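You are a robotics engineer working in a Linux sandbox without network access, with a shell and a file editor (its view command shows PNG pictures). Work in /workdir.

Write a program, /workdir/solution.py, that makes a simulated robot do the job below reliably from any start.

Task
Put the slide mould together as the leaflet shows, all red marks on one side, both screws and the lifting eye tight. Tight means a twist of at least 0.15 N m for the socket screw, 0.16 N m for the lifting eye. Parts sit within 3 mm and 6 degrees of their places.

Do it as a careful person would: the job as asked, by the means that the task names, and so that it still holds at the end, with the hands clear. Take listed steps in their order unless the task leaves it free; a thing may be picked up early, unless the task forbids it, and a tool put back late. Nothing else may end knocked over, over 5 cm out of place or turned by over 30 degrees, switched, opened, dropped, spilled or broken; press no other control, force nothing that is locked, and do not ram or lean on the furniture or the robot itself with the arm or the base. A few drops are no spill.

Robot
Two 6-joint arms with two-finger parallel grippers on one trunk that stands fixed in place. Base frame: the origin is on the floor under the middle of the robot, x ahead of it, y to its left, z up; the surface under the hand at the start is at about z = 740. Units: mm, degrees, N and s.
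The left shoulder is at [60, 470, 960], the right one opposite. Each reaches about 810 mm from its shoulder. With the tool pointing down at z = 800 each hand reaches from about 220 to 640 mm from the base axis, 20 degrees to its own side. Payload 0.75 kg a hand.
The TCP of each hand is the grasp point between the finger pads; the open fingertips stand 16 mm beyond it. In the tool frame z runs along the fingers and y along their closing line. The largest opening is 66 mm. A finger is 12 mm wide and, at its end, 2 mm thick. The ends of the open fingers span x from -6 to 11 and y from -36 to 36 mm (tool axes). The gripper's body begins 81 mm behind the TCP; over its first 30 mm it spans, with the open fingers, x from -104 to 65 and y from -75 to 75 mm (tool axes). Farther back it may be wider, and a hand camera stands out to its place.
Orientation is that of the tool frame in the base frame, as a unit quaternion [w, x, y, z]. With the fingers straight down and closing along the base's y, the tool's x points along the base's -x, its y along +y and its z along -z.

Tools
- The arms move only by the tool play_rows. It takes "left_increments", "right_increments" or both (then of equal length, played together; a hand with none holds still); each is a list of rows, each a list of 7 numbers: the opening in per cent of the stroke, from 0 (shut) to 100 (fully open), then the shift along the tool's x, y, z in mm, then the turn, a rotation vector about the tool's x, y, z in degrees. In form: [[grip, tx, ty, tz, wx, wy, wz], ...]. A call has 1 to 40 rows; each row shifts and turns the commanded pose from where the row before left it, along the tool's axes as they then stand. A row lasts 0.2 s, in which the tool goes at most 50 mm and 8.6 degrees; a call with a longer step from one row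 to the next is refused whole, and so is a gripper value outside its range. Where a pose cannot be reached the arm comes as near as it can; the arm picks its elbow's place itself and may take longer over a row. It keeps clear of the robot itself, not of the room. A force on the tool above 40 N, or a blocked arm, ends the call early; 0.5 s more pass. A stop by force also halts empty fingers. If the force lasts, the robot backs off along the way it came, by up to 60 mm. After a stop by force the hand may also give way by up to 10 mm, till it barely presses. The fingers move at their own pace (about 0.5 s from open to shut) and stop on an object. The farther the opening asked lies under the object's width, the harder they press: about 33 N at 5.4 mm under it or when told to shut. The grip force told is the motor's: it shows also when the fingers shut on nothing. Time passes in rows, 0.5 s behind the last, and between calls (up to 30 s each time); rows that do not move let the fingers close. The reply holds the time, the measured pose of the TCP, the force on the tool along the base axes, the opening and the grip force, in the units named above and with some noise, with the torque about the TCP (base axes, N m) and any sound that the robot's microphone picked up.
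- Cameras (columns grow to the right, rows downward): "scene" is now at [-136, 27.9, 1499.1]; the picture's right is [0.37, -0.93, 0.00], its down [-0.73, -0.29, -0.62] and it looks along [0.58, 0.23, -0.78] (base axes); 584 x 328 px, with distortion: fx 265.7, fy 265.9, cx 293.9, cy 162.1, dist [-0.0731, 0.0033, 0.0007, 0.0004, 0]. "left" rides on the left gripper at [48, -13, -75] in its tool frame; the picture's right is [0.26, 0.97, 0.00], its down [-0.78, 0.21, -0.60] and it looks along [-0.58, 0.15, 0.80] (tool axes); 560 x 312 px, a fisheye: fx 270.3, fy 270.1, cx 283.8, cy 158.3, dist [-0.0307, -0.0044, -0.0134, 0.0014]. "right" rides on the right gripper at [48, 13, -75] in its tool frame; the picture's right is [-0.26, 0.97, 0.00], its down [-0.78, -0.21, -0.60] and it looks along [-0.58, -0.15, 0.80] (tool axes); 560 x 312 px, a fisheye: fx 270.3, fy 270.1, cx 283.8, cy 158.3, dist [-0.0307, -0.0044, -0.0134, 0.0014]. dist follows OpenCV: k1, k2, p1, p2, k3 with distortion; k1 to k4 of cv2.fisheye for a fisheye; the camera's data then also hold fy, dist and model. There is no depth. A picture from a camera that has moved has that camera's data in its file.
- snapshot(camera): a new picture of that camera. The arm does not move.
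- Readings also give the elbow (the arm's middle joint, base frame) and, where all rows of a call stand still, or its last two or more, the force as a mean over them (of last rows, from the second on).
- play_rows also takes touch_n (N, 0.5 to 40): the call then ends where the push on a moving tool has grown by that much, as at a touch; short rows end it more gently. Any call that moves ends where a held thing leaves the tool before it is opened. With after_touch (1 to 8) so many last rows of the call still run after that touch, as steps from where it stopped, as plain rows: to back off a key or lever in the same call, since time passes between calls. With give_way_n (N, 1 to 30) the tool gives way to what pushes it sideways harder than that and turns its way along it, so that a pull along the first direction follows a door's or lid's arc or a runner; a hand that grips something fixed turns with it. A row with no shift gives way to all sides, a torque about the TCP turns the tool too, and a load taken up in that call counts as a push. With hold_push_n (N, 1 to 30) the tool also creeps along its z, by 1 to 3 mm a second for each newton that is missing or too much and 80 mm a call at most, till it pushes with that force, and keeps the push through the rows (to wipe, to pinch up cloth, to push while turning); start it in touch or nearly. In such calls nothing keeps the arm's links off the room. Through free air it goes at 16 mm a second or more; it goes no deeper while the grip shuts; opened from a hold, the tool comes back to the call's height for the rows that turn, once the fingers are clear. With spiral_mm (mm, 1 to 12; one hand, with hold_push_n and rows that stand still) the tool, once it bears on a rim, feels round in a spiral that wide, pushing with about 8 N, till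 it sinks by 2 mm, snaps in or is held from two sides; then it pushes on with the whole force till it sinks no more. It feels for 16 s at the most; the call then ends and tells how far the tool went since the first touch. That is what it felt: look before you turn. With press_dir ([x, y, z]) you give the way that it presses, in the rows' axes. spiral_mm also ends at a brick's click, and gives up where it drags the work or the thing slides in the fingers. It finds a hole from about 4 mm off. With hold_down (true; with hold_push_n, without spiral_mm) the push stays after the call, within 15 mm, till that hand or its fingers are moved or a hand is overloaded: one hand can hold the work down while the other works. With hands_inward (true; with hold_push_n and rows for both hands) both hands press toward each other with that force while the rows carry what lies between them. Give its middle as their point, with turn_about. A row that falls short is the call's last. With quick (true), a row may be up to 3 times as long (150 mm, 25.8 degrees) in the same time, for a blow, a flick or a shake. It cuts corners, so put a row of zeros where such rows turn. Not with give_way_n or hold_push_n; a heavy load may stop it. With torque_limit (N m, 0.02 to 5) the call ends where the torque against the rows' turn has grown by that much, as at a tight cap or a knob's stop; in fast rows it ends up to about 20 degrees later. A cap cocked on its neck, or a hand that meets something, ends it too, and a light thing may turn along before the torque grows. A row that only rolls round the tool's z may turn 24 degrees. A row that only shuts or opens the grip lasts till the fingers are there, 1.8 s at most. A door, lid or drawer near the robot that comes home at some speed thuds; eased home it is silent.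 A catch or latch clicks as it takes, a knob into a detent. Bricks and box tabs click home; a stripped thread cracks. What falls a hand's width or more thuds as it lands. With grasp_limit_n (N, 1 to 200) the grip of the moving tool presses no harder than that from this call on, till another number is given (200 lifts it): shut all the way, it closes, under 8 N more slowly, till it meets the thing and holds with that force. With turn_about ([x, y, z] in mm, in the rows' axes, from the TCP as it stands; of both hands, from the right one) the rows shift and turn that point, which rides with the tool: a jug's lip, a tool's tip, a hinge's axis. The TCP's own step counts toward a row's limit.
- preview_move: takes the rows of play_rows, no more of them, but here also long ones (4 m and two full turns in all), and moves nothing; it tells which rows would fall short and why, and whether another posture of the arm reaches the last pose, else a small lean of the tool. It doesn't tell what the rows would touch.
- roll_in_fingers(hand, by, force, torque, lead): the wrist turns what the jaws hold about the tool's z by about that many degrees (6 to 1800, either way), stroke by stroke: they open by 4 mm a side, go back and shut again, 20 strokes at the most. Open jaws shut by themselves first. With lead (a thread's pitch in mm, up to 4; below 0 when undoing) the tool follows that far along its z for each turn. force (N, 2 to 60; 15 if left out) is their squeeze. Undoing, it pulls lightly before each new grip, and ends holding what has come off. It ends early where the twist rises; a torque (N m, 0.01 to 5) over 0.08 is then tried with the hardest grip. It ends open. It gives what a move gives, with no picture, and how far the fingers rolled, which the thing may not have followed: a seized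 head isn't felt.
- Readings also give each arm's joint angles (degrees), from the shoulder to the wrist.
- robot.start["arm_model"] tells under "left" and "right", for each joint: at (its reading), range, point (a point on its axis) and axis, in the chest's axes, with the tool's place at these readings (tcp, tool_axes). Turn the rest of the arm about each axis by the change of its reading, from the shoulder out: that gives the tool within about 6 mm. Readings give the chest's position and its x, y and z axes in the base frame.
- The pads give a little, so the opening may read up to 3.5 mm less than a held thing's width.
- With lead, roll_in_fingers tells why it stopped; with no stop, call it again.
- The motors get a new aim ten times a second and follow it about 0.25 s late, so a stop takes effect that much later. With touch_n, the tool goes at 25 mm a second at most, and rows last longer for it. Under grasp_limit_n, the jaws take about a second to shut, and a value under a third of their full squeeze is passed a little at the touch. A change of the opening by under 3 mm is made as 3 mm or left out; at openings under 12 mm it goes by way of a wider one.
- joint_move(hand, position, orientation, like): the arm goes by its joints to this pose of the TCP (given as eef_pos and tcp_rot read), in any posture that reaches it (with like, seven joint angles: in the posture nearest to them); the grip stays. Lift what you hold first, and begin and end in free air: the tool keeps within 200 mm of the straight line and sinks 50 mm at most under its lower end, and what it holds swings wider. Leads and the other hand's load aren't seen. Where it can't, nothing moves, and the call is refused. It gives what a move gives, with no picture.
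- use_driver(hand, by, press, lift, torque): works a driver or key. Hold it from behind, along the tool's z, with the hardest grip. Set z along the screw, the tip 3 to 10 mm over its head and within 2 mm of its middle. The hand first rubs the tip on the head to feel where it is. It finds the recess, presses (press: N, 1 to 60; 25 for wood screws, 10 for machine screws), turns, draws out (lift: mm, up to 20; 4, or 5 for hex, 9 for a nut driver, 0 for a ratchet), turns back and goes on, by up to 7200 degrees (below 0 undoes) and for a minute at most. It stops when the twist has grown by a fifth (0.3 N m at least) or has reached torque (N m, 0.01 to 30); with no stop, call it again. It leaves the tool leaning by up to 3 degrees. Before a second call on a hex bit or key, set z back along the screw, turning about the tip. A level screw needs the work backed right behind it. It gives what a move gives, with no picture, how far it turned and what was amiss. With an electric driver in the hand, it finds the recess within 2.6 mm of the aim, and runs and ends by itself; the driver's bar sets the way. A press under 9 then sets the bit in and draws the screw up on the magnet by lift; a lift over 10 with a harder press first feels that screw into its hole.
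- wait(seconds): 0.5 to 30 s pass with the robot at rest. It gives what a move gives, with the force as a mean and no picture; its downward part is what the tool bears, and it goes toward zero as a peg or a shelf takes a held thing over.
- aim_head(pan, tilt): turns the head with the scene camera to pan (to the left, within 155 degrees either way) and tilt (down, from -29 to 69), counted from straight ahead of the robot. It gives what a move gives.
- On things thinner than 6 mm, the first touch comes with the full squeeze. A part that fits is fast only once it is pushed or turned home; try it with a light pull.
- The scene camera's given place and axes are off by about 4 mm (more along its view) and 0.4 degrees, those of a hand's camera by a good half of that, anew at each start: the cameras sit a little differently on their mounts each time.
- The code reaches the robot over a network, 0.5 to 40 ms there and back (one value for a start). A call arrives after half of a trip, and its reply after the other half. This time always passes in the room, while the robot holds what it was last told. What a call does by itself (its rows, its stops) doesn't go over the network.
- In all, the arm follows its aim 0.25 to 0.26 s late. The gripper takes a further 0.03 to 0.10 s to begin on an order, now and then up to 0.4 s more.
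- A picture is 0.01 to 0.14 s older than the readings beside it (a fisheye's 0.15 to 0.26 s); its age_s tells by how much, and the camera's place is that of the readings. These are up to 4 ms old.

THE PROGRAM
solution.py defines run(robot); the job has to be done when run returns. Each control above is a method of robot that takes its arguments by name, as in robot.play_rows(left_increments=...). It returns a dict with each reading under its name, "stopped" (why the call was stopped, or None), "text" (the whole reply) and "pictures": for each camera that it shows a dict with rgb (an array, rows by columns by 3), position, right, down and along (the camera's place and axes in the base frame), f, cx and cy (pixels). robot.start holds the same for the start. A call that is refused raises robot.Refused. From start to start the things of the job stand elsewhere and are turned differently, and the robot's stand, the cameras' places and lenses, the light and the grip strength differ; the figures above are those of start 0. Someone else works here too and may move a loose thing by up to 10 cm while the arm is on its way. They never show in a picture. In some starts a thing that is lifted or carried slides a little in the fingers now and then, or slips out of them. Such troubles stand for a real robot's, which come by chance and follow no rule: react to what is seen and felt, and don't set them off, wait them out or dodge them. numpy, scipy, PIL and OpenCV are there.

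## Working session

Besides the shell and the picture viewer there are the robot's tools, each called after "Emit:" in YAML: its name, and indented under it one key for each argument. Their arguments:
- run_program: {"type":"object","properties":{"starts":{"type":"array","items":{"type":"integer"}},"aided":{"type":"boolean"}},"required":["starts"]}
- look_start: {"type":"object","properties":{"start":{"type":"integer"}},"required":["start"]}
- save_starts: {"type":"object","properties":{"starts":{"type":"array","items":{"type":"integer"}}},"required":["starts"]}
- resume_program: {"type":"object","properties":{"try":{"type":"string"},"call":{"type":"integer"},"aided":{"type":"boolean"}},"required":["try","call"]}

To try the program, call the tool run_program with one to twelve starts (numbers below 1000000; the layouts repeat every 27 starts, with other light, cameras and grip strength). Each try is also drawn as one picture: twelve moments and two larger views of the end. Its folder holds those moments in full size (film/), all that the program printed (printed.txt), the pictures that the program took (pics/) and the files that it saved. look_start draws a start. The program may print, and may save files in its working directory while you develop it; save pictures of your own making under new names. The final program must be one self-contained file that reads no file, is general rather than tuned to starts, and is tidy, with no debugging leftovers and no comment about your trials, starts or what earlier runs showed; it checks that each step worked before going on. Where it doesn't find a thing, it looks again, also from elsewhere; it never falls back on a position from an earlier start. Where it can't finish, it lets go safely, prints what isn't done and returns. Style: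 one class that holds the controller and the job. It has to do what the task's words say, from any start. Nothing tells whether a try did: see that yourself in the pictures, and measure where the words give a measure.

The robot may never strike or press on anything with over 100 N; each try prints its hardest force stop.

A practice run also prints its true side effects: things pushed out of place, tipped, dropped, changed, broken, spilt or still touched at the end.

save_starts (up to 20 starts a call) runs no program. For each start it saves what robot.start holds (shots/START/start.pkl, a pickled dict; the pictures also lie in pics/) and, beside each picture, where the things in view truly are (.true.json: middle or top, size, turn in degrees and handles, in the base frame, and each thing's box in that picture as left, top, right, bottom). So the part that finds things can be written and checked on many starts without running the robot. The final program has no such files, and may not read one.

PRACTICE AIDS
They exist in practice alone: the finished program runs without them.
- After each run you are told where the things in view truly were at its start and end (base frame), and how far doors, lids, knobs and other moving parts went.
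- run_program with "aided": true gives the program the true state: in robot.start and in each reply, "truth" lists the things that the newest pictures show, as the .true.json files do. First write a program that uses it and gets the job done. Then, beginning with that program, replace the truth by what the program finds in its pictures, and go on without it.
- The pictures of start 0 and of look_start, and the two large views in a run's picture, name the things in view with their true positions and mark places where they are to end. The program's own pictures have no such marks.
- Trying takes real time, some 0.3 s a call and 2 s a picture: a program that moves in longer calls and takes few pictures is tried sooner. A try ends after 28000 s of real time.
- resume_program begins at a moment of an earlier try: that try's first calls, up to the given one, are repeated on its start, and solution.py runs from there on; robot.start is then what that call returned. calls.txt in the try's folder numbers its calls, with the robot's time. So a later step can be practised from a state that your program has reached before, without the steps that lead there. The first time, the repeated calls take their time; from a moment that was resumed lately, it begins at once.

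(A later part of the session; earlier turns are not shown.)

```bash
cd /workdir; sed -n 1,520p src/f_job.py
```

```text
# ---------------------------------------------------------------- the job

TABLE_AREA = (170, 760, -440, 660)
TABLE_MIDDLE = np.array([380, 120, TABLE])
NUDGE = 125.0
TRIES = 20
SEARCHES = 4
RISKY = 45.0
OUT_OF_REACH = 'out of reach'
PITCH = 1.25
SLIPS = ([(0, 0, 0, 0, 4), (0, 0, 0, 0, 9), (7, 0, 0, 0, 6), (-7, 0, 0, 0, 6), (0, 0, 0, -5, 4), (0, 0, 0, 5, 4),
          (0, 5, 0, 0, 6), (0, -5, 0, 0, 6), (0, 0, 0, -10, 4), (0, 0, 0, 11, 4), (0, 0, 7, 0, 5), (0, 0, -7, 0, 5)]
         + [(pitch, 0, 0, 0, 6) for pitch in (15, -15, 26, -26)])
WASHER_SLIPS = [(0, 0, aside, 0, 2) for aside in (0, 2.5, -2.5, 5, -5, 7.5, -7.5)]
PECKS = [(0, 0), (0, 0), (1.4, 0), (-1.4, 0), (0, 1.4), (0, -1.4), (1.8, 1.8), (-1.8, -1.8), (1.8, -1.8), (-1.8, 1.8)]
LEANINGS = [frame(5 * Z, turn(turn(Z * way) @ X * angle)) @ frame(-5 * Z) for angle in (7, 13) for way in range(0, 360, 45)]
ROCKING = [(ahead, aside, 0) for aside in (0, 1.5, -1.5, 3, -3) for ahead in (3.5, -3.5)]
REVERSED = flat(0, 0, 0, 180)
RUN_UP = np.array([0.45, 0.7, 0.7, 0.9, 0.9, 0.9])
SURVEY = {'left': [('base', 0, 0), ('base', 0, -70), ('base', 0, 70), ('top plate', 0, 0), ('cavity plate', -15, 0),
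                   ('top plate', 15, 60)],
          'right': [('rack', 0, 0), ('rack', 0, 70), ('rack', -15, -70), ('core', -10, 0), ('base', 20, 0),
                    ('base', 20, 60)]}


def new_thing(name, on=None, place=None):
    """It stands at place on another thing, or on the table; pose is None while it is held or lost.

    goal is the seat that it is meant for. A lost part was last seen or felt at the pose last, and may have dropped into one of its homes.
    felt: it has just been felt to go into its seat. stuck: it is in its seat, but not as it should be.
    unsure: it may be the other way up than noted."""
    return Record(name=name, kind=KINDS[name], shape=SHAPES[name], pose=None, on=on, place=place, seat=None, last=None,
                  goal=None, homes=[], tried=[], searches=0, turned=0.0, felt=False, stuck=False, unsure=False, done=False)


def square(point, half):
    return point[0] - half, point[0] + half, point[1] - half, point[1] + half


def coloured(view, kind, pose):
    """Tells whether a picture lacks grey where a yellow or red part would be."""
    grey = sample(view, view.colours['grey'], carry(pose, kind.marks[0][0][2])[None]).mean()
    return kind.colour not in ('yellow', 'red') or grey < 0.6


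def marked(view, kind, pose):
    """How much red a picture shows where a plate's mark would be."""
    return sample(view, view.colours['red'], carry(pose, kind.marks[0][2][2])[None]).mean()


def credible(kind, guess, colour):
    """Tells whether a guess shows enough of a thing's colour, or else fits its edges beyond doubt."""
    return guess.colour > colour or guess.score > (0.57 if kind.name == 'eye' else 0.67) and not kind.name.endswith('plug')


def propped(thing, pose):
    """Tells whether a large thing at a pose would be off the table, with no level place under it."""
    height = pose[2, 3] - TABLE
    return thing.kind.large and thing.on is None and height > (4 if angle_between(pose[:3, 2], Z) > 1.5 else 8)


def middle_of(thing, pose=None):
    return carry(thing.pose if pose is None else pose, thing.kind.middle)


def flipped(kind, pose):
    return pose @ frame(2 * kind.middle, turn(180 * Y))


def slant_of(kind, arm, hold):
    """The angle between the axis of a held part and the line to the hand's camera."""
    return angle_between(arm.mount[:3, 3] - carry(hold, kind.middle), hold[:3, 2])


class MouldJob:
    """Works the robot's arms and cameras, and puts the slide mould together with them."""

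    def __init__(self, robot):
        self.robot, self.now = robot, robot.start
        self.arms = [new_arm('left', 1), new_arm('right', -1)]
        self.things = [new_thing(name) for name in ('base', 'top plate', 'cavity plate', 'core', 'rack', 'insert', 'bush', 'eye',
                                                    'key rest')]
        self.base, self.rack = self.thing('base'), self.thing('rack')
        self.things += [new_thing(name, self.rack, frame(place)) for name, place in RACKED]
        self.wall = np.zeros((len(MAP_X), len(MAP_Y)))
        self.offside = self.clutter = self.wall > 0
        self.area, self.scene, self.before, self.calibrated, self.ready = TABLE_AREA, None, None, False, False

    # ------------------------------------------------------------ readings and moves

    def call(self, tool, **options):
        reply = getattr(self.robot, tool)(**options)
        if 'time_s' in reply:
            self.now = reply
        self.record(tool, options, reply)  #D
        return reply

    def reading(self, arm, name):
        return self.now[f'{arm.name}_{name}']

    def told_pose(self, arm):
        return pose_of(self.reading(arm, 'eef_pos'), self.reading(arm, 'tcp_rot'))

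    def joints(self, arm):
        """The joint angles as read; the tool's pose tells them more finely than their own readings."""
        joints, spare = solve(arm.told, self.told_pose(arm))
        return joints if spare > 0.5 else np.delete(self.reading(arm, 'joint angles'), 2)

    def tool(self, arm):
        """Where the tool truly is."""
        return pose_at(arm, self.joints(arm) + arm.zeros)

    def move_joints(self, arm, aim):
        """Takes the command straight to joint angles. Gives why it was stopped, or None."""
        pose = pose_at(arm.told, aim)
        position, orientation = pose[:3, 3].round(1), np.roll(Rotation.from_matrix(pose[:3, :3]).as_quat(), 1).round(3)
        stop = self.call('joint_move', hand=arm.name, position=position.tolist(), orientation=orientation.tolist(),
                         like=np.insert(aim, 2, 0).tolist())['stopped']
        arm.aim, arm.command = None if stop else aim, pose_of(position, orientation)
        return stop

    def sync(self, arm):
        """Sets the command, which is no longer known after a stop, to a pose at which the arm stays where it is."""
        joints, arm.aim = self.joints(arm), None
        try:
            self.move_joints(arm, joints - lag_at(arm, joints, np.zeros(6)))
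        except self.robot.Refused:
            arm.aim = None
            self.log('  sync refused')  #D
        if arm.aim is None:
            arm.aim, arm.command = self.joints(arm), self.told_pose(arm)

    def after_stop(self, arm, stop):
        for other in self.arms:
            other.aim = None
        self.sync(arm)
        if arm.part and 'left the tool' in str(stop):
            self.miss(arm)

    def steer(self, arm, aim):
        """Takes the command a short way by the joints, which is more exact than by rows."""
        try:
            stop = self.move_joints(arm, aim)
        except self.robot.Refused:
            self.log('  steer refused')  #D
            self.play(arm, [aim])
        else:
            if stop:
                self.after_stop(arm, stop)

    def play(self, arm, aims=(), still=0, **options):
        """Takes the command through joint angles, then holds it for some rows. Gives why it was stopped, or None.

        The robot rounds rows to tenths, so each row makes up for the rounding of the one before."""
        if arm.aim is None:
            self.sync(arm)
        steps = []
        for joints in aims:
            start, end = arm.command, pose_at(arm.told, joints)
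            step = step_between(start, end)
            count = int(max(np.linalg.norm(step[:3]) / 48, np.linalg.norm(step[3:]) / 8.3)) + 1
            for index in range(count):
                steps.append(step_between(arm.command, between(start, end, (index + 1) / count)).round(1).tolist())
                arm.command = moved(arm.command, np.array(steps[-1]))
        rows = [[100 * arm.opening / STROKE, *step] for step in steps + [[0] * 6] * still]
        aim, arm.aim = [arm.aim, *aims][-1], None
        for first in range(0, len(rows), 40):
            reply = self.call('play_rows', **{f'{arm.name}_increments': rows[first:first + 40]}, **options)
            stop = reply['stopped'] or (OUT_OF_REACH if OUT_OF_REACH in reply['text'] else None)
            if stop or 'hold_push_n' in options:
                self.after_stop(arm, stop)
                return stop
        arm.aim = aim
        return None

    def ahead_of_lag(self, arm, path):
        """The commands that take the arm through true joint angles, and how far each joint runs one way at the end."""
        if arm.aim is None:
            self.sync(arm)
        here = self.joints(arm)
        lag, run, aims = here - arm.aim, np.zeros(6), []
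        for joints in path - arm.zeros:
            change = joints - here
            run = np.where(change * run >= 0, run + change, change)
            lag = lag + (lag_at(arm, joints, change) - lag) * (1 - np.exp(-np.abs(change) / 0.2))
            aims.append(joints - lag)
            here = joints
        return aims, run

    def glide(self, arm, path, free=True, **options):
        """Takes the arm through true joint angles. In free air it learns its lag, and must get there."""
        goal = pose_at(arm, path[-1])
        if arm.load and arm.load.mass > 0.5:
            eased = spare_shoulder(arm, self.joints(arm) + arm.zeros, path)
            gaps = [clearance(arm, self.room(), np.array([pose_at(arm, joints) for joints in way]), bulk(arm)) for way in (path, eased)]
            if free and (gaps[1] < np.minimum(0, gaps[0] - 6)).any():
                raise RuntimeError(f'the {arm.part.name} is too heavy to be carried there')
            path = eased
        aims, run = self.ahead_of_lag(arm, path)
        arm.parked = False
        stop = self.play(arm, aims, **options)
        self.note_lag(arm, path[-1] - arm.zeros, run, free and not stop)  #D
        if free and stop and (stop != OUT_OF_REACH or np.linalg.norm((self.tool(arm) - goal)[:3, 3]) > 12):
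            raise RuntimeError(f'the {arm.name} arm did not get there: {stop}')
        if free and not stop:
            learn_lag(arm, path[-1] - arm.zeros, run, self.joints(arm) - arm.aim)
        return stop

    def sink(self, arm, level, lag=None):
        """Goes on straight down to a level, with the lag that the joints have had on the way down, or have now."""
        start, lag = self.tool(arm), self.joints(arm) - arm.aim if lag is None else lag
        self.steer(arm, joint_path(arm, [raised(start, level - start[2, 3])])[0] - arm.zeros - lag)

    def line(self, arm, pose, step=15, **options):
        return self.glide(arm, joint_path(arm, straight(arm, self.tool(arm), pose, step)), **options)

    def rise(self, arm, height):
        """Goes straight up, slowly at first."""
        start = self.tool(arm)
        self.line(arm, raised(start, 10), 4, free=False)
        self.line(arm, raised(start, height), 8)

    def travel(self, arm, pose):
        """Takes the tool to a pose, over all that stands in its way, with the other arm parked."""
        for other in self.arms:
            if other is not arm:
                self.park(other)
        self.glide(arm, way_to(arm, self.room(), self.tool(arm), pose))

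    def park(self, arm):
        if not arm.parked:
            self.glide(arm, way_to(arm, self.room(), self.tool(arm), arm.park))
            arm.parked = True

    def grip(self, arm, opening):
        """Moves the fingers, and gives the opening that they come to."""
        arm.opening = opening
        for _ in range(3):
            if not self.play(arm, still=3):
                break
        return self.reading(arm, 'opening')

    def pinch(self, arm):
        """Shuts the fingers while their tips press lightly on what a thin part lies on."""
        rows = [[100 * arm.opening / STROKE] + [0] * 6] * 6 + [[0] * 7] * 5
        self.call('play_rows', **{f'{arm.name}_increments': rows}, hold_push_n=6, press_dir=self.down(arm))
        arm.aim = None
        return self.grip(arm, 0)

    def down(self, arm):
        """Straight down, in the tool's axes."""
        return (-self.told_pose(arm)[2, :3]).tolist()

    def seek(self, arm, force):
        """Feels for a hole in a spiral, pressing straight down."""
        self.play(arm, still=10, hold_push_n=force, spiral_mm=4, press_dir=self.down(arm))

    # ------------------------------------------------------------ what stands where

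    def thing(self, name):
        return next(thing for thing in self.things if thing.name == name)

    def riders(self, thing):
        return [other for other in self.things if other.on is thing]

    def standing(self, but=None):
        """The things whose places are known, leaving out one and what it carries."""
        return [thing for thing in self.things
                if thing.pose is not None and (but is None or (thing is not but and thing.on is not but))]

    def room(self, but=None, besides=()):
        return new_room([*self.standing(but), *besides], self.wall, self.clutter, self.area[3] - 70)

    def settle(self, thing, pose):
        """Notes where a thing is, and with it all that it carries. None: its place isn't known."""
        if pose is not None and thing.kind.large and thing.on is None and not (self.ready and propped(thing, pose)):
            pose = flat(*pose[:2, 3], TABLE, yaw_of(pose))
        thing.pose = pose
        for rider in self.riders(thing):
            rider.pose = None if pose is None else pose @ rider.place

    def lodge(self, part, home):
        """Notes that a part stands at a place on another thing."""
        part.on, part.place, part.seat = home.on, home.place, home.seat
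        self.settle(part, home.on.pose @ home.place)

    def uproot(self, thing):
        """Notes that a thing is no longer where it was."""
        thing.last = thing.pose
        thing.homes = [Record(on=thing.on, place=thing.place, seat=thing.seat)] if thing.on else []
        thing.on = thing.seat = None
        self.settle(thing, None)

    def miss(self, arm):
        """Notes that the held part has gone."""
        part, arm.part, arm.load = arm.part, None, None
        part.last = self.tool(arm) @ arm.hold
        raise RuntimeError(f'the {part.name} slipped out of the fingers')

    # ------------------------------------------------------------ looking

    def look(self, arm):
        """A picture from a hand's camera. The first ones tell, by the fingers, how the camera is mounted."""
        self.call('wait', seconds=0.5)
        view = new_view(self.call('snapshot', camera=arm.name)['pictures'][arm.name])
        arm.opening_read = self.reading(arm, 'opening')
        if len(arm.mounts) < 6 and not arm.part:
            told = view.pose = inverse(self.told_pose(arm)) @ view.pose
            fingers = new_body(finger_shape(arm.opening_read), np.eye(4))
            found = fit(view, [fingers], told, (2, 2, 3.5, 0.25, 0.25, 0.25), 6)
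            arm.mounts.append((found.score, step_between(found.pose, told)))
            best = max(score for score, _ in arm.mounts)
            arm.mount = moved(told, np.median([step for score, step in arm.mounts if score > best - 0.08], 0))
            self.log('mount', arm.name, found.score, arm.mounts[-1][1])  #D
        arm.view = view
        self.note_view(arm, view)  #D
        return aimed(arm, self.tool(arm), arm.opening_read)

    def look_at(self, arms, tools_of, bodies):
        """Looks at some bodies from the first safe pose, among those offered for each arm, that shows them well."""
        room, offers = self.room(), []
        for arm in arms:
            points = bulk(arm)
            for rank, tool in enumerate(tools_of(arm)):
                tool = within_reach(arm, tool)
                cost = posture_costs(arm, tool)
                if np.isfinite(cost) and clearance(arm, room, tool[None], points)[0] > (8 if self.calibrated else 40):
                    view = aimed(arm, tool, max(arm.opening, arm.opening_read if arm.part else 0))
                    others = self.near(bodies[0].pose[:3, 3]) + [body for body in bodies if not hasattr(body, 'kind')]
                    shown = sum(len(visible(view, body, others)) for body in bodies)
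                    offers.append((shown, rank + 0.3 * cost + arm.parked, arm, tool))
        if not offers:
            raise RuntimeError('there is no place from which to look')
        most = max(offer[0] for offer in offers)
        _, _, arm, tool = min((offer for offer in offers if offer[0] >= 0.7 * most), key=lambda offer: offer[1])
        self.travel(arm, tool)
        return self.look(arm)

    def look_over(self, arms, body, point, distance, rolls=(0, 80, -80)):
        """Looks at a body from well above it."""
        return self.look_at(arms, lambda arm: viewpoints(arm, point, distance, (0, -20, 20, 40, 55), rolls), [body])

    def near(self, point, but=None):
        return [thing for thing in self.standing(but)
                if np.linalg.norm(thing.pose[:2, 3] - point[:2]) < (300 if thing.kind.large else 150)]

    def measure(self, view, thing, pose, doubt, spread=None):
        """Fits a thing, with all that it carries, to a picture, starting from a pose."""
        kind, lying = thing.kind, spread is None and not thing.kind.large
        if lying:
            grazing = ramp(angle_between(view.pose[:3, 3] - pose[:3, 3], Z), 50, 70)
            spread = (5, 5, 2 * grazing, 0, 0, 0 if kind.round and abs(pose[2, 2]) > 0.9 else 10)
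        elif spread is None and not view.fisheye:
            spread = (5, 5, 0 if self.calibrated else 5, 0, 0, 4)
        elif spread is None and self.ready and propped(thing, pose):
            spread = (6, 6, 5, 4, 4, 4)
        elif spread is None:
            spread = (5, 5, 1.5, 0.3, 0.3, 3) if self.calibrated else (12, 12, 12, 4, 4, 4)
        riders = [new_body(rider.shape, pose @ rider.place) for rider in self.riders(thing)]
        origin = frame(middle_of(thing, pose))
        others = self.near(origin[:3, 3], thing)
        found = fit(view, [new_body(kind.shape, pose)] + riders, origin, spread, doubt, others)
        if thing.name == 'eye' and pose[2, 2] < 0.7:
            tinted = fit(view, [new_body(SHAPES['grey of the eye'], pose)], origin, spread, doubt, others, True)
            found = tinted if tinted.score > found.score - 0.15 else found
        found.pose = found.pose @ inverse(origin) @ pose
        if lying:
            found.pose[2, 3] = pose[2, 3]
        if thing.name == 'pin' and abs(pose[2, 2]) < 0.1:
            self.align(view, thing, found, others)
        return found

    def align(self, view, pin, found, others):
        """Weighs in, for a pin that lies on its side and so shows but faint edges, how the shine along it fits."""
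        rest, steps = pin.kind.rests[1], grid((0, -1.5, 1.5, -3, 3), np.arange(-8, 8.1), 0).reshape(-1, 3)
        middle = middle_of(pin, found.pose)
        poses = flat(*middle[:2], middle[2] - 6, heading(found.pose[:3, 2]) + 90) @ np.array([frame(step + 1.5 * Y) for step in steps])
        shines = colour_scores(view, pin.kind.marks[1], new_ground(square(middle, 1), others, middle[2] - 6), poses)
        endwise = abs(unit(view.pose[:3, 3] - middle) @ found.pose[:3, 2])
        best = np.argmax(shines - np.abs(steps) @ (0.06, 0.006 + 0.03 * ramp(endwise, 0.5, 0.8), 0))
        found.pose, found.score = poses[best] @ rest, (found.score + shines[best]) / 2 * ramp(found.score, 0, 0.3)

    def marks(self, thing, rest):
        """The colours by which a thing shows: on the rack, those of its parts; on the base, those of its highest plate."""
        riders = self.riders(thing)
        plates = [rider for rider in riders if rider.name.endswith('plate')]
        if plates:
            plate = max(plates, key=lambda rider: rider.place[2, 3])
            return [(colour, weight, points if colour == 'any' else carry(plate.place, points))
                    for colour, weight, points in plate.kind.marks[0]]
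        marks = list(thing.kind.marks[rest])
        for rider in riders if thing is self.rack else []:
            for colour, weight, points in rider.kind.marks[0]:
                points = carry(rider.place, points)
                share = {'pin': 0.05, 'washer': 0.1, 'screw': 0.2}.get(rider.name, 0.25)
                marks.append((colour, weight * share, points[points[:, 2] > 22][:10]))
        return [mark for mark in marks if len(mark[2])]

    def hidden(self, places):
        """Tells which places lie behind the leaflets."""
        return self.wall[cells_of(places)] > 25

    def grounds(self, thing, area):
        """The level places within an area on which a thing may lie: the table and, if it gets carried, the large things."""
        grounds = [new_ground(area, self.standing(thing), blind=self.hidden,
                              allowed=lambda places: (self.wall[cells_of(places)] == 0)
                              & (thing.kind.large | (places[..., 0] < 270) | ~self.offside[cells_of(places)]))]
        large = [other for other in self.standing(thing) if other.kind.decks and thing.kind.grasps and self.calibrated]
        tops = cv2.morphologyEx(heights_of(large, self.wall), cv2.MORPH_CLOSE, disc(70 if thing.kind.large else 0))
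        for other, deck in [(other, deck) for other in large for deck in other.kind.decks]:
            floor, points = other.pose[2, 3] + deck, carry(other.pose, other.kind.points)
            low, high = np.maximum(points.min(0)[:2], area[::2]), np.minimum(points.max(0)[:2], area[1::2])
            if (low < high).all() and (np.abs(tops - floor) < 1).any():
                others = [body for body in self.standing(thing)
                          if body is not other and carry(body.pose, body.kind.crown)[2] > floor + 1]
                carrier = None if other.name == 'key rest' else other.on or other
                grounds.append(new_ground((low[0], high[0], low[1], high[1]), others, floor, carrier,
                                          lambda places: np.abs(tops[cells_of(places)] - places[..., 2]) < 1))
        return grounds

    def guesses(self, view, thing, area, count=3):
        """Where, within an area, a picture may show a thing; the likeliest first.

        They are found by colour, by edges in a close picture, and from where the thing last was."""
        kind, found, grounds = thing.kind, [], self.grounds(thing, area)
        close = view.fisheye and bool(kind.grasps) and not kind.name.endswith('plate')
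        bare = wiped(view, self.standing(thing)) if close else view
        for index, rest in enumerate(kind.rests + kind.perches):
            size, marks = np.ptp(carry(rest, kind.points), axis=0), self.marks(thing, index)
            turns = [0] if kind.round and abs(rest[2, 2]) > 0.9 else range(0, 360, 5 if size[:2].max() > 55 else 15)
            pitch = 3 if kind.large else 1.25 if view.fisheye else 2
            perched = index >= len(kind.rests)
            for ground in grounds[perched:]:
                poses = [] if perched else spot(view, marks, ground, turns, pitch, 2 if ground.on else count)
                if close and size[2] < 30 or kind.grasps and size[2] < 31 and not ground.on:
                    poses += scan(bare, kind.shape, rest, ground, turns, 0.8 * pitch, 2 if ground.on else 4)
                if perched:
                    poses = [spins[colour_scores(view, marks, ground, spins).argmax()] for spins in (spins_of(pose, 4) for pose in poses)]
                if kind.large and thing.last is not None and not ground.on:
                    poses.append(flat(*thing.last[:2, 3], TABLE, yaw_of(thing.last)))
                for pose in poses:
                    guess = self.measure(view if thing.name == 'eye' else bare, thing, pose @ rest, 2.5 * pitch)
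                    guess.colour = colour_scores(view, marks, ground, np.array([pose, guess.pose @ inverse(rest)])) @ (0.3, 0.7)
                    guess.on = ground.on
                    if thing.name == 'washer' and ground.on is self.base:
                        guess.colour = kind.plain + 0.01
                    found.append(guess)
        if kind.large and kind.grasps and thing.last is not None:
            found += self.proppings(bare, thing, area if view.fisheye else square(thing.last[:3, 3], 120))
        found.sort(key=lambda guess: -guess.score * (2 if view.fisheye else 1) - guess.colour)
        self.note_guesses(view, thing, found)  #D
        return found

    def proppings(self, view, thing, area):
        """Where, within an area, a picture may show a large part that has fallen partly onto other things."""
        kind, others = thing.kind, self.standing(thing)
        tops, marks, found = new_room(others, self.wall, self.clutter).near, kind.marks[0], []

        def colours(poses):
            shown = [(kind.colour, 0.35, marks[0][2]), ('wood', -0.5, marks[0][2])] + marks[2:3]
            return (colour_scores(view, shown, new_ground(area, blind=self.hidden), poses)
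                    + 0.65 * colour_scores(view, marks[:2], new_ground(area, others, blind=self.hidden), poses))

        places = grid(np.arange(*area[:2], 8), np.arange(*area[2:], 8), 0).reshape(-1, 3)
        poses = np.repeat([flat(0, 0, 0, yaw_of(thing.last) + yaw) for yaw in range(-60, 61, 6)], len(places), 0)
        poses[:, :3, 3] = np.tile(places, (21, 1))
        poses[:, 2, 3] = (TABLE + tops[cells_of(spread_over(poses, kind.underside[::3]))].max(1)) / 2
        poses = np.array([thing.last, *poses[poses[:, 2, 3] > TABLE + 2]])
        poses = np.array([come_to_rest(tops, kind, pose) for pose in poses[np.argsort(-colours(poses))[:250]]])
        while len(poses) and len(found) < 8:
            start = poses[colours(poses).argmax()]
            poses = poses[np.abs(spread_over(poses, kind.points) - carry(start, kind.points)).max((1, 2)) > 14]
            guess = self.measure(view, thing, self.measure(view, thing, start, 10, (8, 8, 8, 6, 6, 6)).pose, 4, (4,) * 6)
            guess.colour, guess.on = colours(guess.pose[None])[0], None
            found.append(guess)
        return [guess for guess in found if guess.pose[2, 3] > TABLE + 4]

    def adopt(self, thing, guess):
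        """Notes that a thing lies where a guess has it."""
        thing.on, thing.place = guess.on, guess.on and inverse(guess.on.pose) @ guess.pose
        self.settle(thing, guess.pose)

    def track(self, view, thing, widely=True):
        """Tells whether a picture shows a thing at its known place or, widely, as far off as someone may have moved it."""
        found = self.measure(view, thing, thing.pose, 5)
        if thing.name.endswith('plate') and marked(view, thing.kind, found.pose @ REVERSED) > marked(view, thing.kind, found.pose) + 0.5:
            found = self.measure(view, thing, found.pose @ REVERSED, 5)
        found.on = None
        self.note_fit('track', view, thing, found)  #D
        if found.score < (0.56 if thing.name in ('eye', 'base') else 0.65) and widely:
            for guess in self.guesses(view, thing, square(thing.pose[:3, 3], NUDGE)):
                likely = thing.kind.grasps and not thing.name.endswith('plate') or guess.pose[:3, 0] @ thing.pose[:3, 0] > 0.5
                if likely and guess.score > found.score + 0.05 and credible(thing.kind, guess, thing.kind.plain / 2):
                    found = guess
        if thing.kind.symmetric and found.pose[:3, 2] @ thing.pose[:3, 2] < -0.5:
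            found.pose = flipped(thing.kind, found.pose)
        if found.score > thing.kind.sure:
            self.adopt(thing, found)
        return found.score > thing.kind.sure

    def keep_up_with(self, view, arm, thing):
        """Tracks a thing in a close picture, and else in one from farther off. Tells whether the close one did."""
        if self.track(view, thing):
            return True
        if not self.track(self.look_over([arm], thing, middle_of(thing), 300), thing):
            self.uproot(thing)
            raise RuntimeError(f'the {thing.name} is not where it was')
        return False

    def leanings(self, view, part, rack):
        """Fits for a screw that leans in its wide hole, with the rack at a pose."""
        if part.name != 'screw' or part.on is not self.rack or part.place[2, 3] > 10:
            return []
        hole = min((place for name, place in RACKED if name == 'screw'), key=lambda place: abs(place[0] - part.place[0, 3]))
        return [self.measure(view, part, rack @ frame(hole) @ leaning, 3, (1, 1, 0, 3, 3, 0)) for leaning in LEANINGS]

    def sight(self, view, part):
        """Tells whether a picture shows a part on the thing that carries it, and notes just where."""
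        found = self.measure(view, part, part.pose, 3, (2, 2, 0, 0, 0, 0 if part.kind.round and part.pose[2, 2] > 0.9 else 6))
        if found.score < 0.55:
```

```bash
cd /workdir; sed -n 520,1050p src/f_job.py
```

```text
        if found.score < 0.55:
            found = max([found] + self.leanings(view, part, part.on.pose), key=lambda other: other.score + 0.1 * (other is found))
        self.note_fit('sight', view, part, found)  #D
        seen = found.score > (0.55 if part.name == 'washer' and part.on is self.base else 0.35)
        if seen:
            part.pose, part.place = found.pose, inverse(part.on.pose) @ found.pose
        return seen

    def pose_under(self, view, part):
        """Where a picture shows the thing that carries a part, whatever has become of the part."""
        carrier, part.on = part.on, None
        found = self.measure(view, carrier, carrier.pose, 3)
        part.on = carrier
        self.note_fit('under', view, carrier, found)  #D
        return found.pose if found.score > 0.45 else carrier.pose

    def inspect(self, part):
        """Looks how a part lies at its noted place on the base or the rack; tells whether it is there."""
        kind, carrier, seat = part.kind, part.on, part.seat
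        if part.name == 'washer' and carrier is self.base:
            return self.make_out(part)
        nominal = seat.place @ flat(0, 0, 0, yaw_of(part.place) * seat.spins) if seat else part.place
        spread = (0.7, 0.7, 4, 0, 0, 0) if kind.round else (2, 2, 4, 2, 2, 2) if kind.large else (0.7, 0.7, 4, 1, 1, 15)
        starts = [frame(height * Z) for height in (np.arange(-seat.thread, seat.entry + 5, 4.5) if seat else [0, 4])]
        starts += [frame((4 * way, 0, 3.3), turn(-2.2 * way * Y)) for way in (-1, 1) if kind.large]
        starts += [start @ flat(0, 0, 0, yaw) for start in starts for yaw in range(30, 180, 30) if part.name == 'eye']
        point = carry(part.pose, kind.crown)

        def offers(arm, again):
            tool = self.tool(arm)
            close = [moved(tool, (*back, 0, 0, 0)) for back in ((0, 0, 0), (0, 0, -30), (40, 0, -40), (90, 0, -60))]
            far = viewpoints(arm, point, 240 if kind.large else 180, (0, -20, 20, 40), (80, -80) if again else (0, 80, -80))
            return far if again or np.linalg.norm(tool[:3, 3] - point) > 130 else close + far

        for again in (False, True):
            view = self.look_at(self.arms, lambda arm: offers(arm, again), [part])
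            under = self.pose_under(view, part)
            pose = under @ nominal
            fits = [self.measure(view, part, pose @ start, 2.5, spread) for start in starts]
            if max(found.score for found in fits) < 0.5:
                fits += self.leanings(view, part, under)
            found = max(fits, key=lambda found: found.score - 0.003 * abs((found.pose - under @ part.place)[2, 3]))
            self.note_fit('seated', view, part, found)  #D
            self.log('  lies', step_between(pose, found.pose), coloured(view, kind, found.pose))  #D
            sure = found.score > (0.45 if part.name == 'pin' else kind.sure - 0.05)
            if sure and coloured(view, kind, found.pose) and (found.pose - pose)[2, 3] > -9:
                part.place = inverse(under) @ found.pose
                self.settle(carrier, under)
                return True
        return False

    def make_out(self, washer):
        """Looks for a washer round its noted place on the bright top plate, and else all over that; tells whether it is there.

        It shows only from aside, and not against the glare, so that it may take several sides."""
        point, rays = washer.pose[:3, 3], []
        asides = [aside for aside in grid(*[np.arange(-15, 15.1, 2.5)] * 2, 0).reshape(-1, 3) if np.linalg.norm(aside) < 16]

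        def offers(arm):
            tools = viewpoints(arm, point, 160, (15, 25, 35, 5, -15, -30, 45), (0, 80, -80, 150, -150, 40))
            return [tool for tool in tools for ray in [carry(tool, arm.mount[:3, 3]) - point]
                    if 35 < angle_between(ray, Z) < 52 + 6 * len(rays) and all(angle_between(ray, other) > 30 for other in rays)]

        while len(rays) < 4:
            try:
                view = self.look_at(self.arms, offers, [washer])
            except RuntimeError:
                break
            rays.append(view.pose[:3, 3] - point)
            self.settle(self.base, self.pose_under(view, washer))
            tops = heights_of([body for body in self.standing(washer) if body.kind.large], self.wall)
            starts = [shifted(washer.pose, aside) for aside in asides]
            starts = [start for start in starts if np.mean(np.abs(tops[cells_of(carry(start, washer.kind.rim))] - start[2, 3]) < 2) > 0.6]
            fits = [self.measure(view, washer, start, 1.2, (1.5, 1.5, 0, 0, 0, 0)) for start in starts]
            for found in fits:
                found.merit = found.score + 0.05 * washer.searches * (np.linalg.norm(found.pose[:3, 3] - point) < 4)
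                found.merit -= 0.004 * np.linalg.norm((found.pose - washer.pose)[:3, 3]) + (found.seen[0] < 22)
            if max((found.merit for found in fits), default=0) < 0.52 and len(washer.tried) < 4:
                fits = [guess for guess in self.guesses(view, washer, square(point, 130)) if guess.on is self.base]
                for found in fits:
                    found.merit = max(found.score, self.measure(view, washer, found.pose, 1.2).score - 0.1) - 0.03
            found = max(fits, key=lambda found: found.merit, default=None)
            found and self.note_fit('seated', view, washer, found)  #D
            if found and found.merit >= 0.52:
                washer.goal and self.log('  lies', step_between(self.base.pose @ washer.goal.place, found.pose))  #D
                self.adopt(washer, Record(on=self.base, pose=found.pose))
                return True
        return False

    def weigh_up(self, view, arm):
        """Tells whether a picture shows how the part lies in the fingers: as gripped, unless it has clearly slid since."""
        part, pivot, tool = arm.part, frame(arm.grasp.middle), view.pose @ inverse(arm.mount)
        others = [new_body(thing.shape, inverse(tool) @ thing.pose) for thing in self.near(tool[:3, 3])]
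        bare = Record(**{**vars(view), 'pose': arm.mount, 'screens': view.screens[:1]})
        best = None
        for pitch, roll, aside, up, doubt in WASHER_SLIPS if part.name == 'washer' else SLIPS:
            start = pivot @ frame(axes=turn((roll, pitch, 0))) @ inverse(pivot) @ arm.gripped @ frame((aside, 0, up))
            origin = start if part.name == 'washer' else pivot
            found = fit(bare, [new_body(part.shape, start)], origin, part.kind.slack, doubt, others)
            margin = 0.04 + 0.06 * (part.name == 'eye') + 0.08 * (up > 0 and not arm.bumped)
            if best is None or found.score > best.score + margin and sum(found.seen) > min(25, 0.75 * sum(best.seen)):
                best = Record(score=found.score, pose=found.pose @ inverse(origin) @ start, seen=found.seen, slid=bool(best))
            if best.score > (0.88 if part.name == 'washer' or arm.bumped else 0.7):
                break
        self.note_hold(bare, arm, best)  #D
        seen = best.score > (0.62 if part.name == 'washer' else part.kind.sure) and sum(best.seen) >= 8
        if seen:
            arm.hold = best.pose
            if best.slid or part.kind.large:
                arm.gripped = best.pose
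        view.screens[1:] = [new_body(part.shape, inverse(arm.mount) @ arm.hold)]
        return seen

    def top_shows(self, view, part, pose):
        """How clearly the upper end of a pin or plug at a pose shows as its taper or printed face; below 0 it is the other end."""
        if part.name == 'pin':
            starts = [pose @ frame(up * Z) for up in (0, -3, 3, -6, 6)]
            taper, butt = (max(fit(view, [new_body(SHAPES[end], start)], start, (1, 1, 2, 0, 0, 0), 2).score for start in starts)
                           for end in ('taper', 'butt'))
            return (taper - butt) / 0.16
        face = grid(*[np.arange(-10, 10.1, 0.4)] * 2, 10)
        levels = sample(view, view.level, carry(pose, face)).astype(np.float32)
        inner = np.hypot(face[..., 0], face[..., 1]) < 0.6 * part.kind.points[:, 0].max()
        return (np.percentile(cv2.morphologyEx(levels, cv2.MORPH_BLACKHAT, np.ones((9, 9)))[inner], 90) - 0.085) / 0.03

    def wrong_way_up(self, view, arm):
        """Tells whether a picture shows that a held pin or plug, which has had a fall, is the other way up than noted."""
        part, bare = arm.part, Record(**{**vars(view), 'pose': arm.mount, 'screens': view.screens[:1]})
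        slant = slant_of(part.kind, arm, arm.hold)
        if not part.unsure or 60 < slant < 120:
            return False
        evidence = self.top_shows(bare, part, arm.hold) if slant < 90 else -self.top_shows(bare, part, flipped(part.kind, arm.hold))
        self.log('  way up', slant, evidence)  #D
        part.unsure = evidence < 0.5
        return evidence < -0.5

    # ------------------------------------------------------------ getting to know the place

    def overlook(self):
        """A picture from the head, with both arms out of the way."""
        for arm in self.arms:
            self.park(arm)
        return new_view(self.call('snapshot', camera='scene')['pictures']['scene'])

    def memorise(self):
        """Keeps a picture from the head, with the places of the things, against which a dropped part will stand out."""
        self.before = Record(view=self.overlook(), poses=[thing.pose for thing in self.things])
        return True

    def newcomers(self, near):
        """The places at which the head's last picture shows something new that isn't accounted for; the likeliest first."""
        if not self.before:
            return []
        known = [new_body(thing.shape, pose) for thing, then in zip(self.things, self.before.poses)
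                 if then is None or thing.pose is None or np.abs(spread_over(thing.pose - then, thing.kind.points)).max() > 4
                 for pose in (then, thing.pose) if pose is not None]
        places = grid(np.arange(*self.area[:2], CELL), np.arange(*self.area[2:], CELL), 0).reshape(-1, 3)
        places[:, 2] = heights_of(self.standing(), self.wall)[cells_of(places)] + 6
        places = places[(self.wall[cells_of(places)] == 0) & past_trunk(self.scene, places)]
        local = carry(inverse(self.scene.pose), places)
        pixels, found = project(self.scene, local), []
        for weight, pixel in changes(self.scene, self.before.view, known):
            hits = np.flatnonzero(np.linalg.norm(pixels - pixel, axis=1) < 1.5)
            if len(hits):
                place = places[hits[local[hits, 2].argmin()]] - 6 * Z
                found.append((np.log(weight) - np.linalg.norm((place - near)[:2]) / 300, place))
        self.log('  newcomers', [(round(float(rank), 1), place.round().tolist()) for rank, place in found])  #D
        return [place for _, place in sorted(found, key=lambda pair: -pair[0])[:3]]

    def survey(self):
        """Finds the large things, and what else is in the way, in a picture from the head."""
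        view = self.scene = self.overlook()
        large = [thing for thing in self.things[:5] if thing.on is None]
        if self.calibrated:
            steady = [body for thing in large if thing.pose is not None for body in [thing] + self.riders(thing)]
            found = fit(view, steady, view.pose, (6, 6, 8, 0.5, 0.5, 0.5), 12)
            view.pose = view.pose @ inverse(found.pose) @ view.pose
            self.log('scene camera', found.scores)  #D
        for thing in large:
            if thing.pose is not None and (propped(thing, thing.pose) or self.measure(view, thing, thing.pose, 3).score > 0.55):
                continue
            thing.last = thing.last if thing.pose is None else thing.pose
            best = self.guesses(view, thing, TABLE_AREA)[0]
            if best.score > 0.45 and not best.on:
                self.settle(thing, best.pose)
        self.chart()

    def chart(self):
        """Notes what the head's last picture shows besides the table and the known things."""
        wide, self.clutter = table_map(self.scene, self.standing())
        if not self.ready:
            self.offside, self.wall = wide, back_wall(wide)

    def first_sight(self, view, thing):
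        """Finds a large thing in a picture from a hand whose place is as yet some degrees and centimetres off."""
        best = None
        for pose in spot(view, self.marks(thing, 0), new_ground(square(thing.pose[:3, 3], 45)),
                         yaw_of(thing.pose) + np.arange(-9, 10, 3), 3, 2):
            ray = view.pose[:3, 3] - pose[:3, 3]
            for height in (0, -14, 14):
                found = self.measure(view, thing, shifted(pose, ray / ray[2] * height), 10)
                again = self.measure(view, thing, found.pose, 10) if found.score < 0.75 else found
                best = max([found, again] + [best] * bool(best), key=lambda guess: guess.score)
                if best.score > 0.75:
                    return best
        return best

    def calibrate_arms(self):
        """Looks at the large things from several sides with each hand, to learn where the arms truly point."""
        sightings = []
        for arm in self.arms:
            self.look(arm)
            own = []
            for name, tilt, roll in SURVEY[arm.name] + [(name, tilt - 10, roll + 35) for name, tilt, roll in SURVEY[arm.name]]:
                thing = self.thing(name)
                if thing.pose is None or len(own) == 6:
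                    continue
                tilts = tilt + np.array([0, 10, -10, 20, -20, 30, 40])
                try:
                    view = self.look_at([arm], lambda arm: viewpoints(arm, thing.pose[:3, 3], 260, tilts, [roll], 885), [thing])
                except RuntimeError:
                    continue
                found = self.first_sight(view, thing)
                self.note_fit('first', view, thing, found)  #D
                if found.score > 0.62:
                    own.append(new_sighting(arm, self.joints(arm), view, thing, found))
            if len(own) < 3:
                raise RuntimeError(f'the {arm.name} hand sees too little to find its bearings')
            sightings += own
        guesses = {thing.name: thing.pose for thing in self.standing()}
        while True:
            places, misfits = calibrate(self.arms, sightings, guesses)
            self.log('misfits', misfits)  #D
            if misfits.max() < 2.5 or len(sightings) <= 8:
                break
            sightings.pop(misfits.argmax())
        for name, pose in places.items():
            self.settle(self.thing(name), pose)
        self.calibrated = True
        self.note_calibration()  #D

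    def confirm(self, part, pose, hunches):
        """Looks closely, from two sides, at a place where a part may lie; tells whether it does.

        What looks most like the part, in whatever pose, is added to the hunches."""
        kind, found = part.kind, []
        for rolls in ((0, 80, -80), (-70, 70, 130, -130, 20)):
            point = middle_of(part, pose)
< truncated lines 249-275 >
....65) or part.kind.large
                fresh = all(np.linalg.norm(point - other) > 25 or guess.score > score + 0.15 for other, score in tried)
                likely = guess.score > max(0.55 - guess.colour, 0.28 * (view.fisheye or bool(guess.on)))
                if most and near and inside and fresh and likely and credible(part.kind, guess, part.kind.plain / 2):
                    tried.append((point, guess.score))
                    most -= 1
                    if part.kind.large and part.last is not None and guess.score > 0.78:
                        self.adopt(part, guess)
                    if part.pose is not None or self.confirm(part, guess.pose, hunches):
                        return True
            return False

        def search(point, distance):
            try:
                view = self.look_over(self.arms, new_body(SHAPES['insert'], frame(point + 70 * Z * part.kind.large)), point, distance, rolls)
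            except RuntimeError:
                return False
            return follow(view, square(point, distance / 2), 2)

        def weight(hunch):
            point = middle_of(part, hunch.pose)
            new = any(np.linalg.norm((point - place)[:2]) < (80 if part.kind.large else 25) for place in news)
            cornered = beside[cells_of(point)] > TABLE + 5 and point[0] > TRUNK_FRONT + 18 and hunch.on is not self.base
            return hunch.score + hunch.colour + (0.5 if new else 0 if cornered else -2) - np.linalg.norm((point - last)[:2]) / 2000

        if part.last is None:
            return follow(self.scene, self.area, 5) or any(search(point, 340) for point in SWEEP)
        last = np.r_[part.last[:2, 3], TABLE]
        tops = [carry(thing.pose, (x, 0, max([22] + [rider.place[2, 3] for rider in self.riders(thing)])))
                for thing in (self.base, self.rack) for x in (-65, 65) if thing.pose is not None and not part.kind.large]
        tops, sweep = (sorted(points, key=lambda point: np.linalg.norm(point - last)) for points in (tops, SWEEP))
        news, beside = self.newcomers(last), new_room(self.standing(), 0 * self.wall, self.clutter).far
        if (part.kind.large and follow(self.scene, self.area, 1)
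                or any(self.confirm(part, frame(place) @ part.kind.rests[0], hunches) for place in news) or search(last, 300)
                or any(search(point, 190) for point in tops if np.linalg.norm(point - last) < 160)
                or follow(self.scene, self.area, 5) or any(search(point, 340) for point in sweep)):
            return True
        hunch = max(hunches, key=weight, default=None)
        hunch and self.log('  hunch', weight(hunch), hunch.score, hunch.colour, middle_of(part, hunch.pose))  #D
        if hunch and weight(hunch) > 0.9 and part.kind.grasps:
            self.adopt(part, hunch)
            self.drag(part, 25)
        return False

    def find(self, thing):
        """Finds a lost thing: in a place into which it may have dropped, or else on the table."""
        def distance(home):
            return np.linalg.norm((home.on.pose @ home.place - thing.last)[:2, 3])

        if thing.searches < SEARCHES:
            for home in sorted((home for home in thing.homes if distance(home) < 120), key=distance):
                self.lodge(thing, home)
                if self.inspect(thing):
                    return
                thing.on = thing.seat = thing.pose = None
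            self.survey()
        if thing.pose is None and (thing.searches == SEARCHES or not self.locate(thing)):
            thing.searches = min(SEARCHES, thing.searches + 1)
            raise RuntimeError(f'the {thing.name} is nowhere to be seen')
        thing.searches, thing.unsure = 0, thing.kind.symmetric
        self.chart()

    # ------------------------------------------------------------ taking and putting

    def plan(self, part, seat):
        """The next hop of a part on its way to its seat. Where the way is risky, more places on the table are tried."""
        kind, room = part.kind, self.room(part)
        goal = self.base.pose @ seat.place
        on_rib = part.name == 'washer' and part.on is self.rack and part.place[2, 3] > self.rack.kind.decks[0] + 4
        routes = []
        for spacing in (30, 10):
            stations = [new_station(spins_of(part.pose, spacing // 2) if kind.round else [part.pose], part.seat)]
            stations += stations_for(kind, part.pose, self.arms, room, spacing)
            if part.name == 'eye':
                stations += [new_station([pose], EYE_STAND) for pose in spins_of(self.base.pose @ EYE_STAND.place)]
            stations.append(new_station(spins_of(goal, spacing // 2) if seat.spins else [goal], seat))
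            routes += [route for route in best_routes(kind, self.arms, room, stations) if (route.grasp.short > 0) == on_rib]
            if any(route.cost < RISKY for route in routes):
                break
        if not routes:
            if not part.seat and not (part.on and part.name in ('pin', 'screw') and part.pose[2, 2] > 0.9):
                self.drag(part)
            raise RuntimeError(f'there is no way to take the {part.name} to its place')

        def drawback(route):
            blind = part.unsure and 55 < slant_of(kind, route.arm, inverse(route.grasp.held)) < 125
            return route.cost + 12 * part.tried.count((route.arm.name, route.number)) + blind * (60 if route.seat else 12)

        route = min(routes, key=drawback)
        self.note_route(part, route)  #D
        return route

    def come_down(self, arm, part, grasp, tool):
        """Lowers the open fingers round a part, and does it again if they come to rest too far off."""
        for again in range(3):
            if again:
                self.line(arm, raised(self.tool(arm), 14), 5, free=False)
            if grasp.resting:
                self.close_in(arm, raised(tool, 5), 0.7)
                self.sink(arm, tool[2, 3] - 2.5)
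            else:
                self.line(arm, tool, 6)
            if grasp.resting and (self.tool(arm) - tool)[2, 3] < -1 and part.name != 'washer':
                self.sink(arm, tool[2, 3] - 7)
            error = (self.tool(arm) - tool)[:3, 3]
            self.log('  at grasp', error)  #D
            level = part.kind.large or (error[2] < 5.5 if grasp.resting else -1.8 < error[2] < 2.2)
            if level and abs(error @ unit(tool[:3, 0] * (1, 1, 0))) < 2.5:
                break
        if error[2] > (5.5 if grasp.resting else 3.5) + min(3, len(part.tried) - 1 + 2 * (part.name == 'eye')):
            raise RuntimeError(f'the fingers did not get down to the {part.name}')
        if grasp.resting and part.name != 'washer':
            self.sync(arm)
            self.sink(arm, self.tool(arm)[2, 3] - 2)

    def take(self, part, route):
        """Picks a part up. Gives False if it has been moved, so that the plan no longer holds."""
        arm, grasp = route.arm, route.grasp
        spin, planned = inverse(part.pose) @ route.start, route.start @ grasp.pose
        top = carry(route.start, part.kind.points)[:, 2].max()
        clear = max(25, top - carry(planned, TIPS)[:, 2].min() + 9)
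        arm.opening = grasp.opening
        backs = [(90, 0, -95), (60, 0, -130), (0, 0, -100)] if part.kind.large else [(0, 0, -HOVER), (30, 0, -HOVER - 20)]
        offers = [moved(planned, (*back, 0, 0, 0)) for back in backs] + [raised(planned, HOVER + 25), raised(planned, 150)]
        offers += viewpoints(arm, middle_of(part), 220 if part.kind.large else 150, (0, 20, -20, 40), (0, 80, -80))
        offers = [offer for offer in offers if angle_between(carry(offer, arm.mount[:3, 3]) - middle_of(part), Z) < 58]
        part.tried.append((arm.name, route.number))
        before, view = part.pose, self.look_at([arm], lambda arm: offers, [part])
        close = self.keep_up_with(view, arm, part.on or part)
        if part.on and not (close and self.sight(view, part)) and not self.inspect(part):
            self.uproot(part)
            raise RuntimeError(f'the {part.name} is not where it was')
        if part.kind.round and abs(before[2, 2]) > 0.9:
            spin = flat(0, 0, 0, yaw_of(inverse(part.pose) @ route.start))
        tool = part.pose @ spin @ grasp.pose
        if np.linalg.norm(tool[:3, 3] - planned[:3, 3]) > 12 or np.linalg.norm(step_between(planned, tool)[3:]) > 10:
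            part.tried.clear()
            return False
        if np.linalg.norm((self.tool(arm) - tool)[:2, 3]) > 12 or np.linalg.norm(step_between(self.tool(arm), tool)[3:]) > 12:
            self.travel(arm, raised(tool, max(clear, min(70, 0.8 * (self.tool(arm) - tool)[2, 3]))))
        self.line(arm, raised(tool, clear), 10)
        view = self.look(arm)
        seen = self.track(view, part.on or part, widely=False) and (not part.on or self.sight(view, part))
        if not seen and close and len(part.tried) < 2:
            return False
        self.seize(part, route, part.pose @ spin)
        part.tried.clear()
        return True

    def seize(self, part, route, pose):
        """Shuts the fingers on the part under them, lifts it, and sees how it hangs."""
        arm, grasp = route.arm, route.grasp
        self.come_down(arm, part, grasp, pose @ grasp.pose)
        width = self.pinch(arm) if grasp.resting and part.name == 'washer' else self.grip(arm, 0)
        self.log('  shut', width, 'of', grasp.width)  #D
        if not (-2.5 if part.name == 'insert' else -4) < width - grasp.width < 2.5:
            self.grip(arm, grasp.opening)
            raise RuntimeError(f'the fingers did not close on the {part.name} as they should')
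        meant = raised(pose @ grasp.pose, (self.tool(arm) - pose @ grasp.pose)[2, 3] * grasp.resting)
        offset = carry(inverse(self.tool(arm)) @ meant, grasp.middle) - grasp.middle
        arm.hold = arm.gripped = frame(offset * (1, 0, 1)) @ inverse(grasp.held)
        arm.part, arm.route, arm.grasp, arm.bumped = part, route, grasp, False
        height, carrier, on_table = lift_from(part.seat), part.on, part.on is None and not propped(part, part.pose)
        self.uproot(part)
        part.stuck, part.felt, part.turned = False, False, 0.0
        arm.load = load_of(part.kind, arm.hold)
        if part.kind.mass > 0.5 and on_table:
            self.draw_in(arm)
        foot = self.tool(arm)
        self.rise(arm, height)
        self.check_grip(arm)
        view = self.look(arm)
        seen = self.weigh_up(view, arm)
        on_edge = part.name == 'washer' and grasp.resting and abs(arm.hold[0, 3] - PAD) > 6 and len(part.tried) < 3
        wrong = seen and self.wrong_way_up(view, arm)
        if wrong or on_edge or part.kind.large and not (seen and self.hangs_well(arm, width)):
            arm.load = None
            self.line(arm, foot, 4, free=False)
            self.grip(arm, grasp.opening)
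            if not wrong:
                self.miss(arm)
            arm.part, part.homes = None, []
            self.adopt(part, Record(on=carrier, pose=flipped(part.kind, pose)))
            raise RuntimeError(f'the {part.name} lies the other way up')

    def hangs_well(self, arm, width):
        """Tells whether a large part hangs as it was gripped, and has not prised the fingers open. Less will do after some tries."""
        tilt, prised = angle_between((arm.grasp.held @ arm.hold)[:3, 2], Z), self.reading(arm, 'opening') - width
        self.log('  hangs', tilt, prised)  #D
        return tilt < 7 and prised < 1 if len(arm.part.tried) < 4 else tilt < 13

    def draw_in(self, arm):
        """Slides a gripped part over the table to where the shoulder can lift it."""
        tool = self.tool(arm)
        shift = best_slide(arm, self.room(), tool)
        self.log('  strain', strain(arm, tool, arm.load), 'slide', shift)  #D
        if shift.any():
            load, arm.load = arm.load, None
            try:
                self.line(arm, shifted(tool, shift), 6, free=False)
            finally:
                arm.load = load if arm.part else None
            self.log('  slid', (self.tool(arm) - tool)[:3, 3], strain(arm, self.tool(arm), load))  #D

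    def check_grip(self, arm):
        if self.reading(arm, 'opening') < 0.4 * arm.grasp.width:
            self.miss(arm)

    def let_go(self, arm, pose, seat=None):
        """Opens the fingers on a part that has come to rest at a pose, and rises clear of it."""
        part, grasp = arm.part, arm.grasp
        top = carry(pose, part.kind.points)[:, 2].max() - carry(self.tool(arm), TIPS)[:, 2].min()
        arm.part = arm.load = None
        if seat:
            self.lodge(part, Record(on=self.base, place=inverse(self.base.pose) @ pose, seat=seat))
        else:
            self.settle(part, pose)
        self.grip(arm, grasp.width + 4 if seat and seat.tight else grasp.opening)
        self.rise(arm, max(45, top + 15))

    def set_down(self, arm, pose):
        """Puts the held part on the table."""
        tool = raised(pose @ inverse(arm.hold), arm.grasp.short)
        self.travel(arm, raised(tool, 30))
        self.check_grip(arm)
        self.line(arm, raised(tool, 12), 8)
        arm.load = None
        tall = carry(tool, TIPS)[:, 2].min() > TABLE + 12 and not arm.part.kind.large
        for depth in (-3, -7, -11, -15) if tall else [0.5 if arm.grasp.short else -1.5]:
            self.line(arm, raised(tool, depth), 4, free=False)
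            if (self.tool(arm) - tool)[2, 3] > depth + 2:
                break
        shift = (self.tool(arm) @ arm.hold - pose)[:3, 3]
        self.log('  set down', shift)  #D
        self.let_go(arm, shifted(pose, shift * (1, 1, 0)))

    def lay_down(self, arm):
        """Lowers the held part till it rests on whatever is under it, and lets go."""
        tool, arm.load = self.tool(arm), None
        height = headroom(self.room().near, tool @ arm.hold, arm.part.kind.points)
        self.line(arm, raised(tool, -height - 3), 5, free=False, touch_n=8)
        self.let_go(arm, self.tool(arm) @ arm.hold)

    def line_up(self, arm, seat, place):
        """Brings the held part just over its seat, by sight. Gives the pose that it is to come to."""
        part = arm.part
        above = raised(self.base.pose @ place @ inverse(arm.hold), seat.entry + 18)
        ahead, aside = unit(above[:3, 0] * (1, 1, 0)), unit(above[:3, 1] * (1, 1, 0))
        steps = [100 * ahead, 110 * aside, -110 * aside, 70 * ahead + 70 * aside, 70 * ahead - 70 * aside]
        offers = [shifted(above, step + 12 * Z) for step in steps]
        if not part.name.endswith('plate'):
            offers = [above, raised(above, 15), raised(above, 35), shifted(above, 40 * ahead + 30 * Z)]
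        if part.kind.mass > 0.5:
            lowest = solve(arm, raised(above, 12))[0][1] + 0.3
            if strain(arm, above, arm.load) > LIFTABLE - 0.5:
                lowest = max(lowest, self.joints(arm)[1] + arm.zeros[1] + 0.3)
            offers = [raised(offer, height) for height in (0, 25, 50, 75) for offer in offers + [shifted(above, -110 * ahead)]]
```

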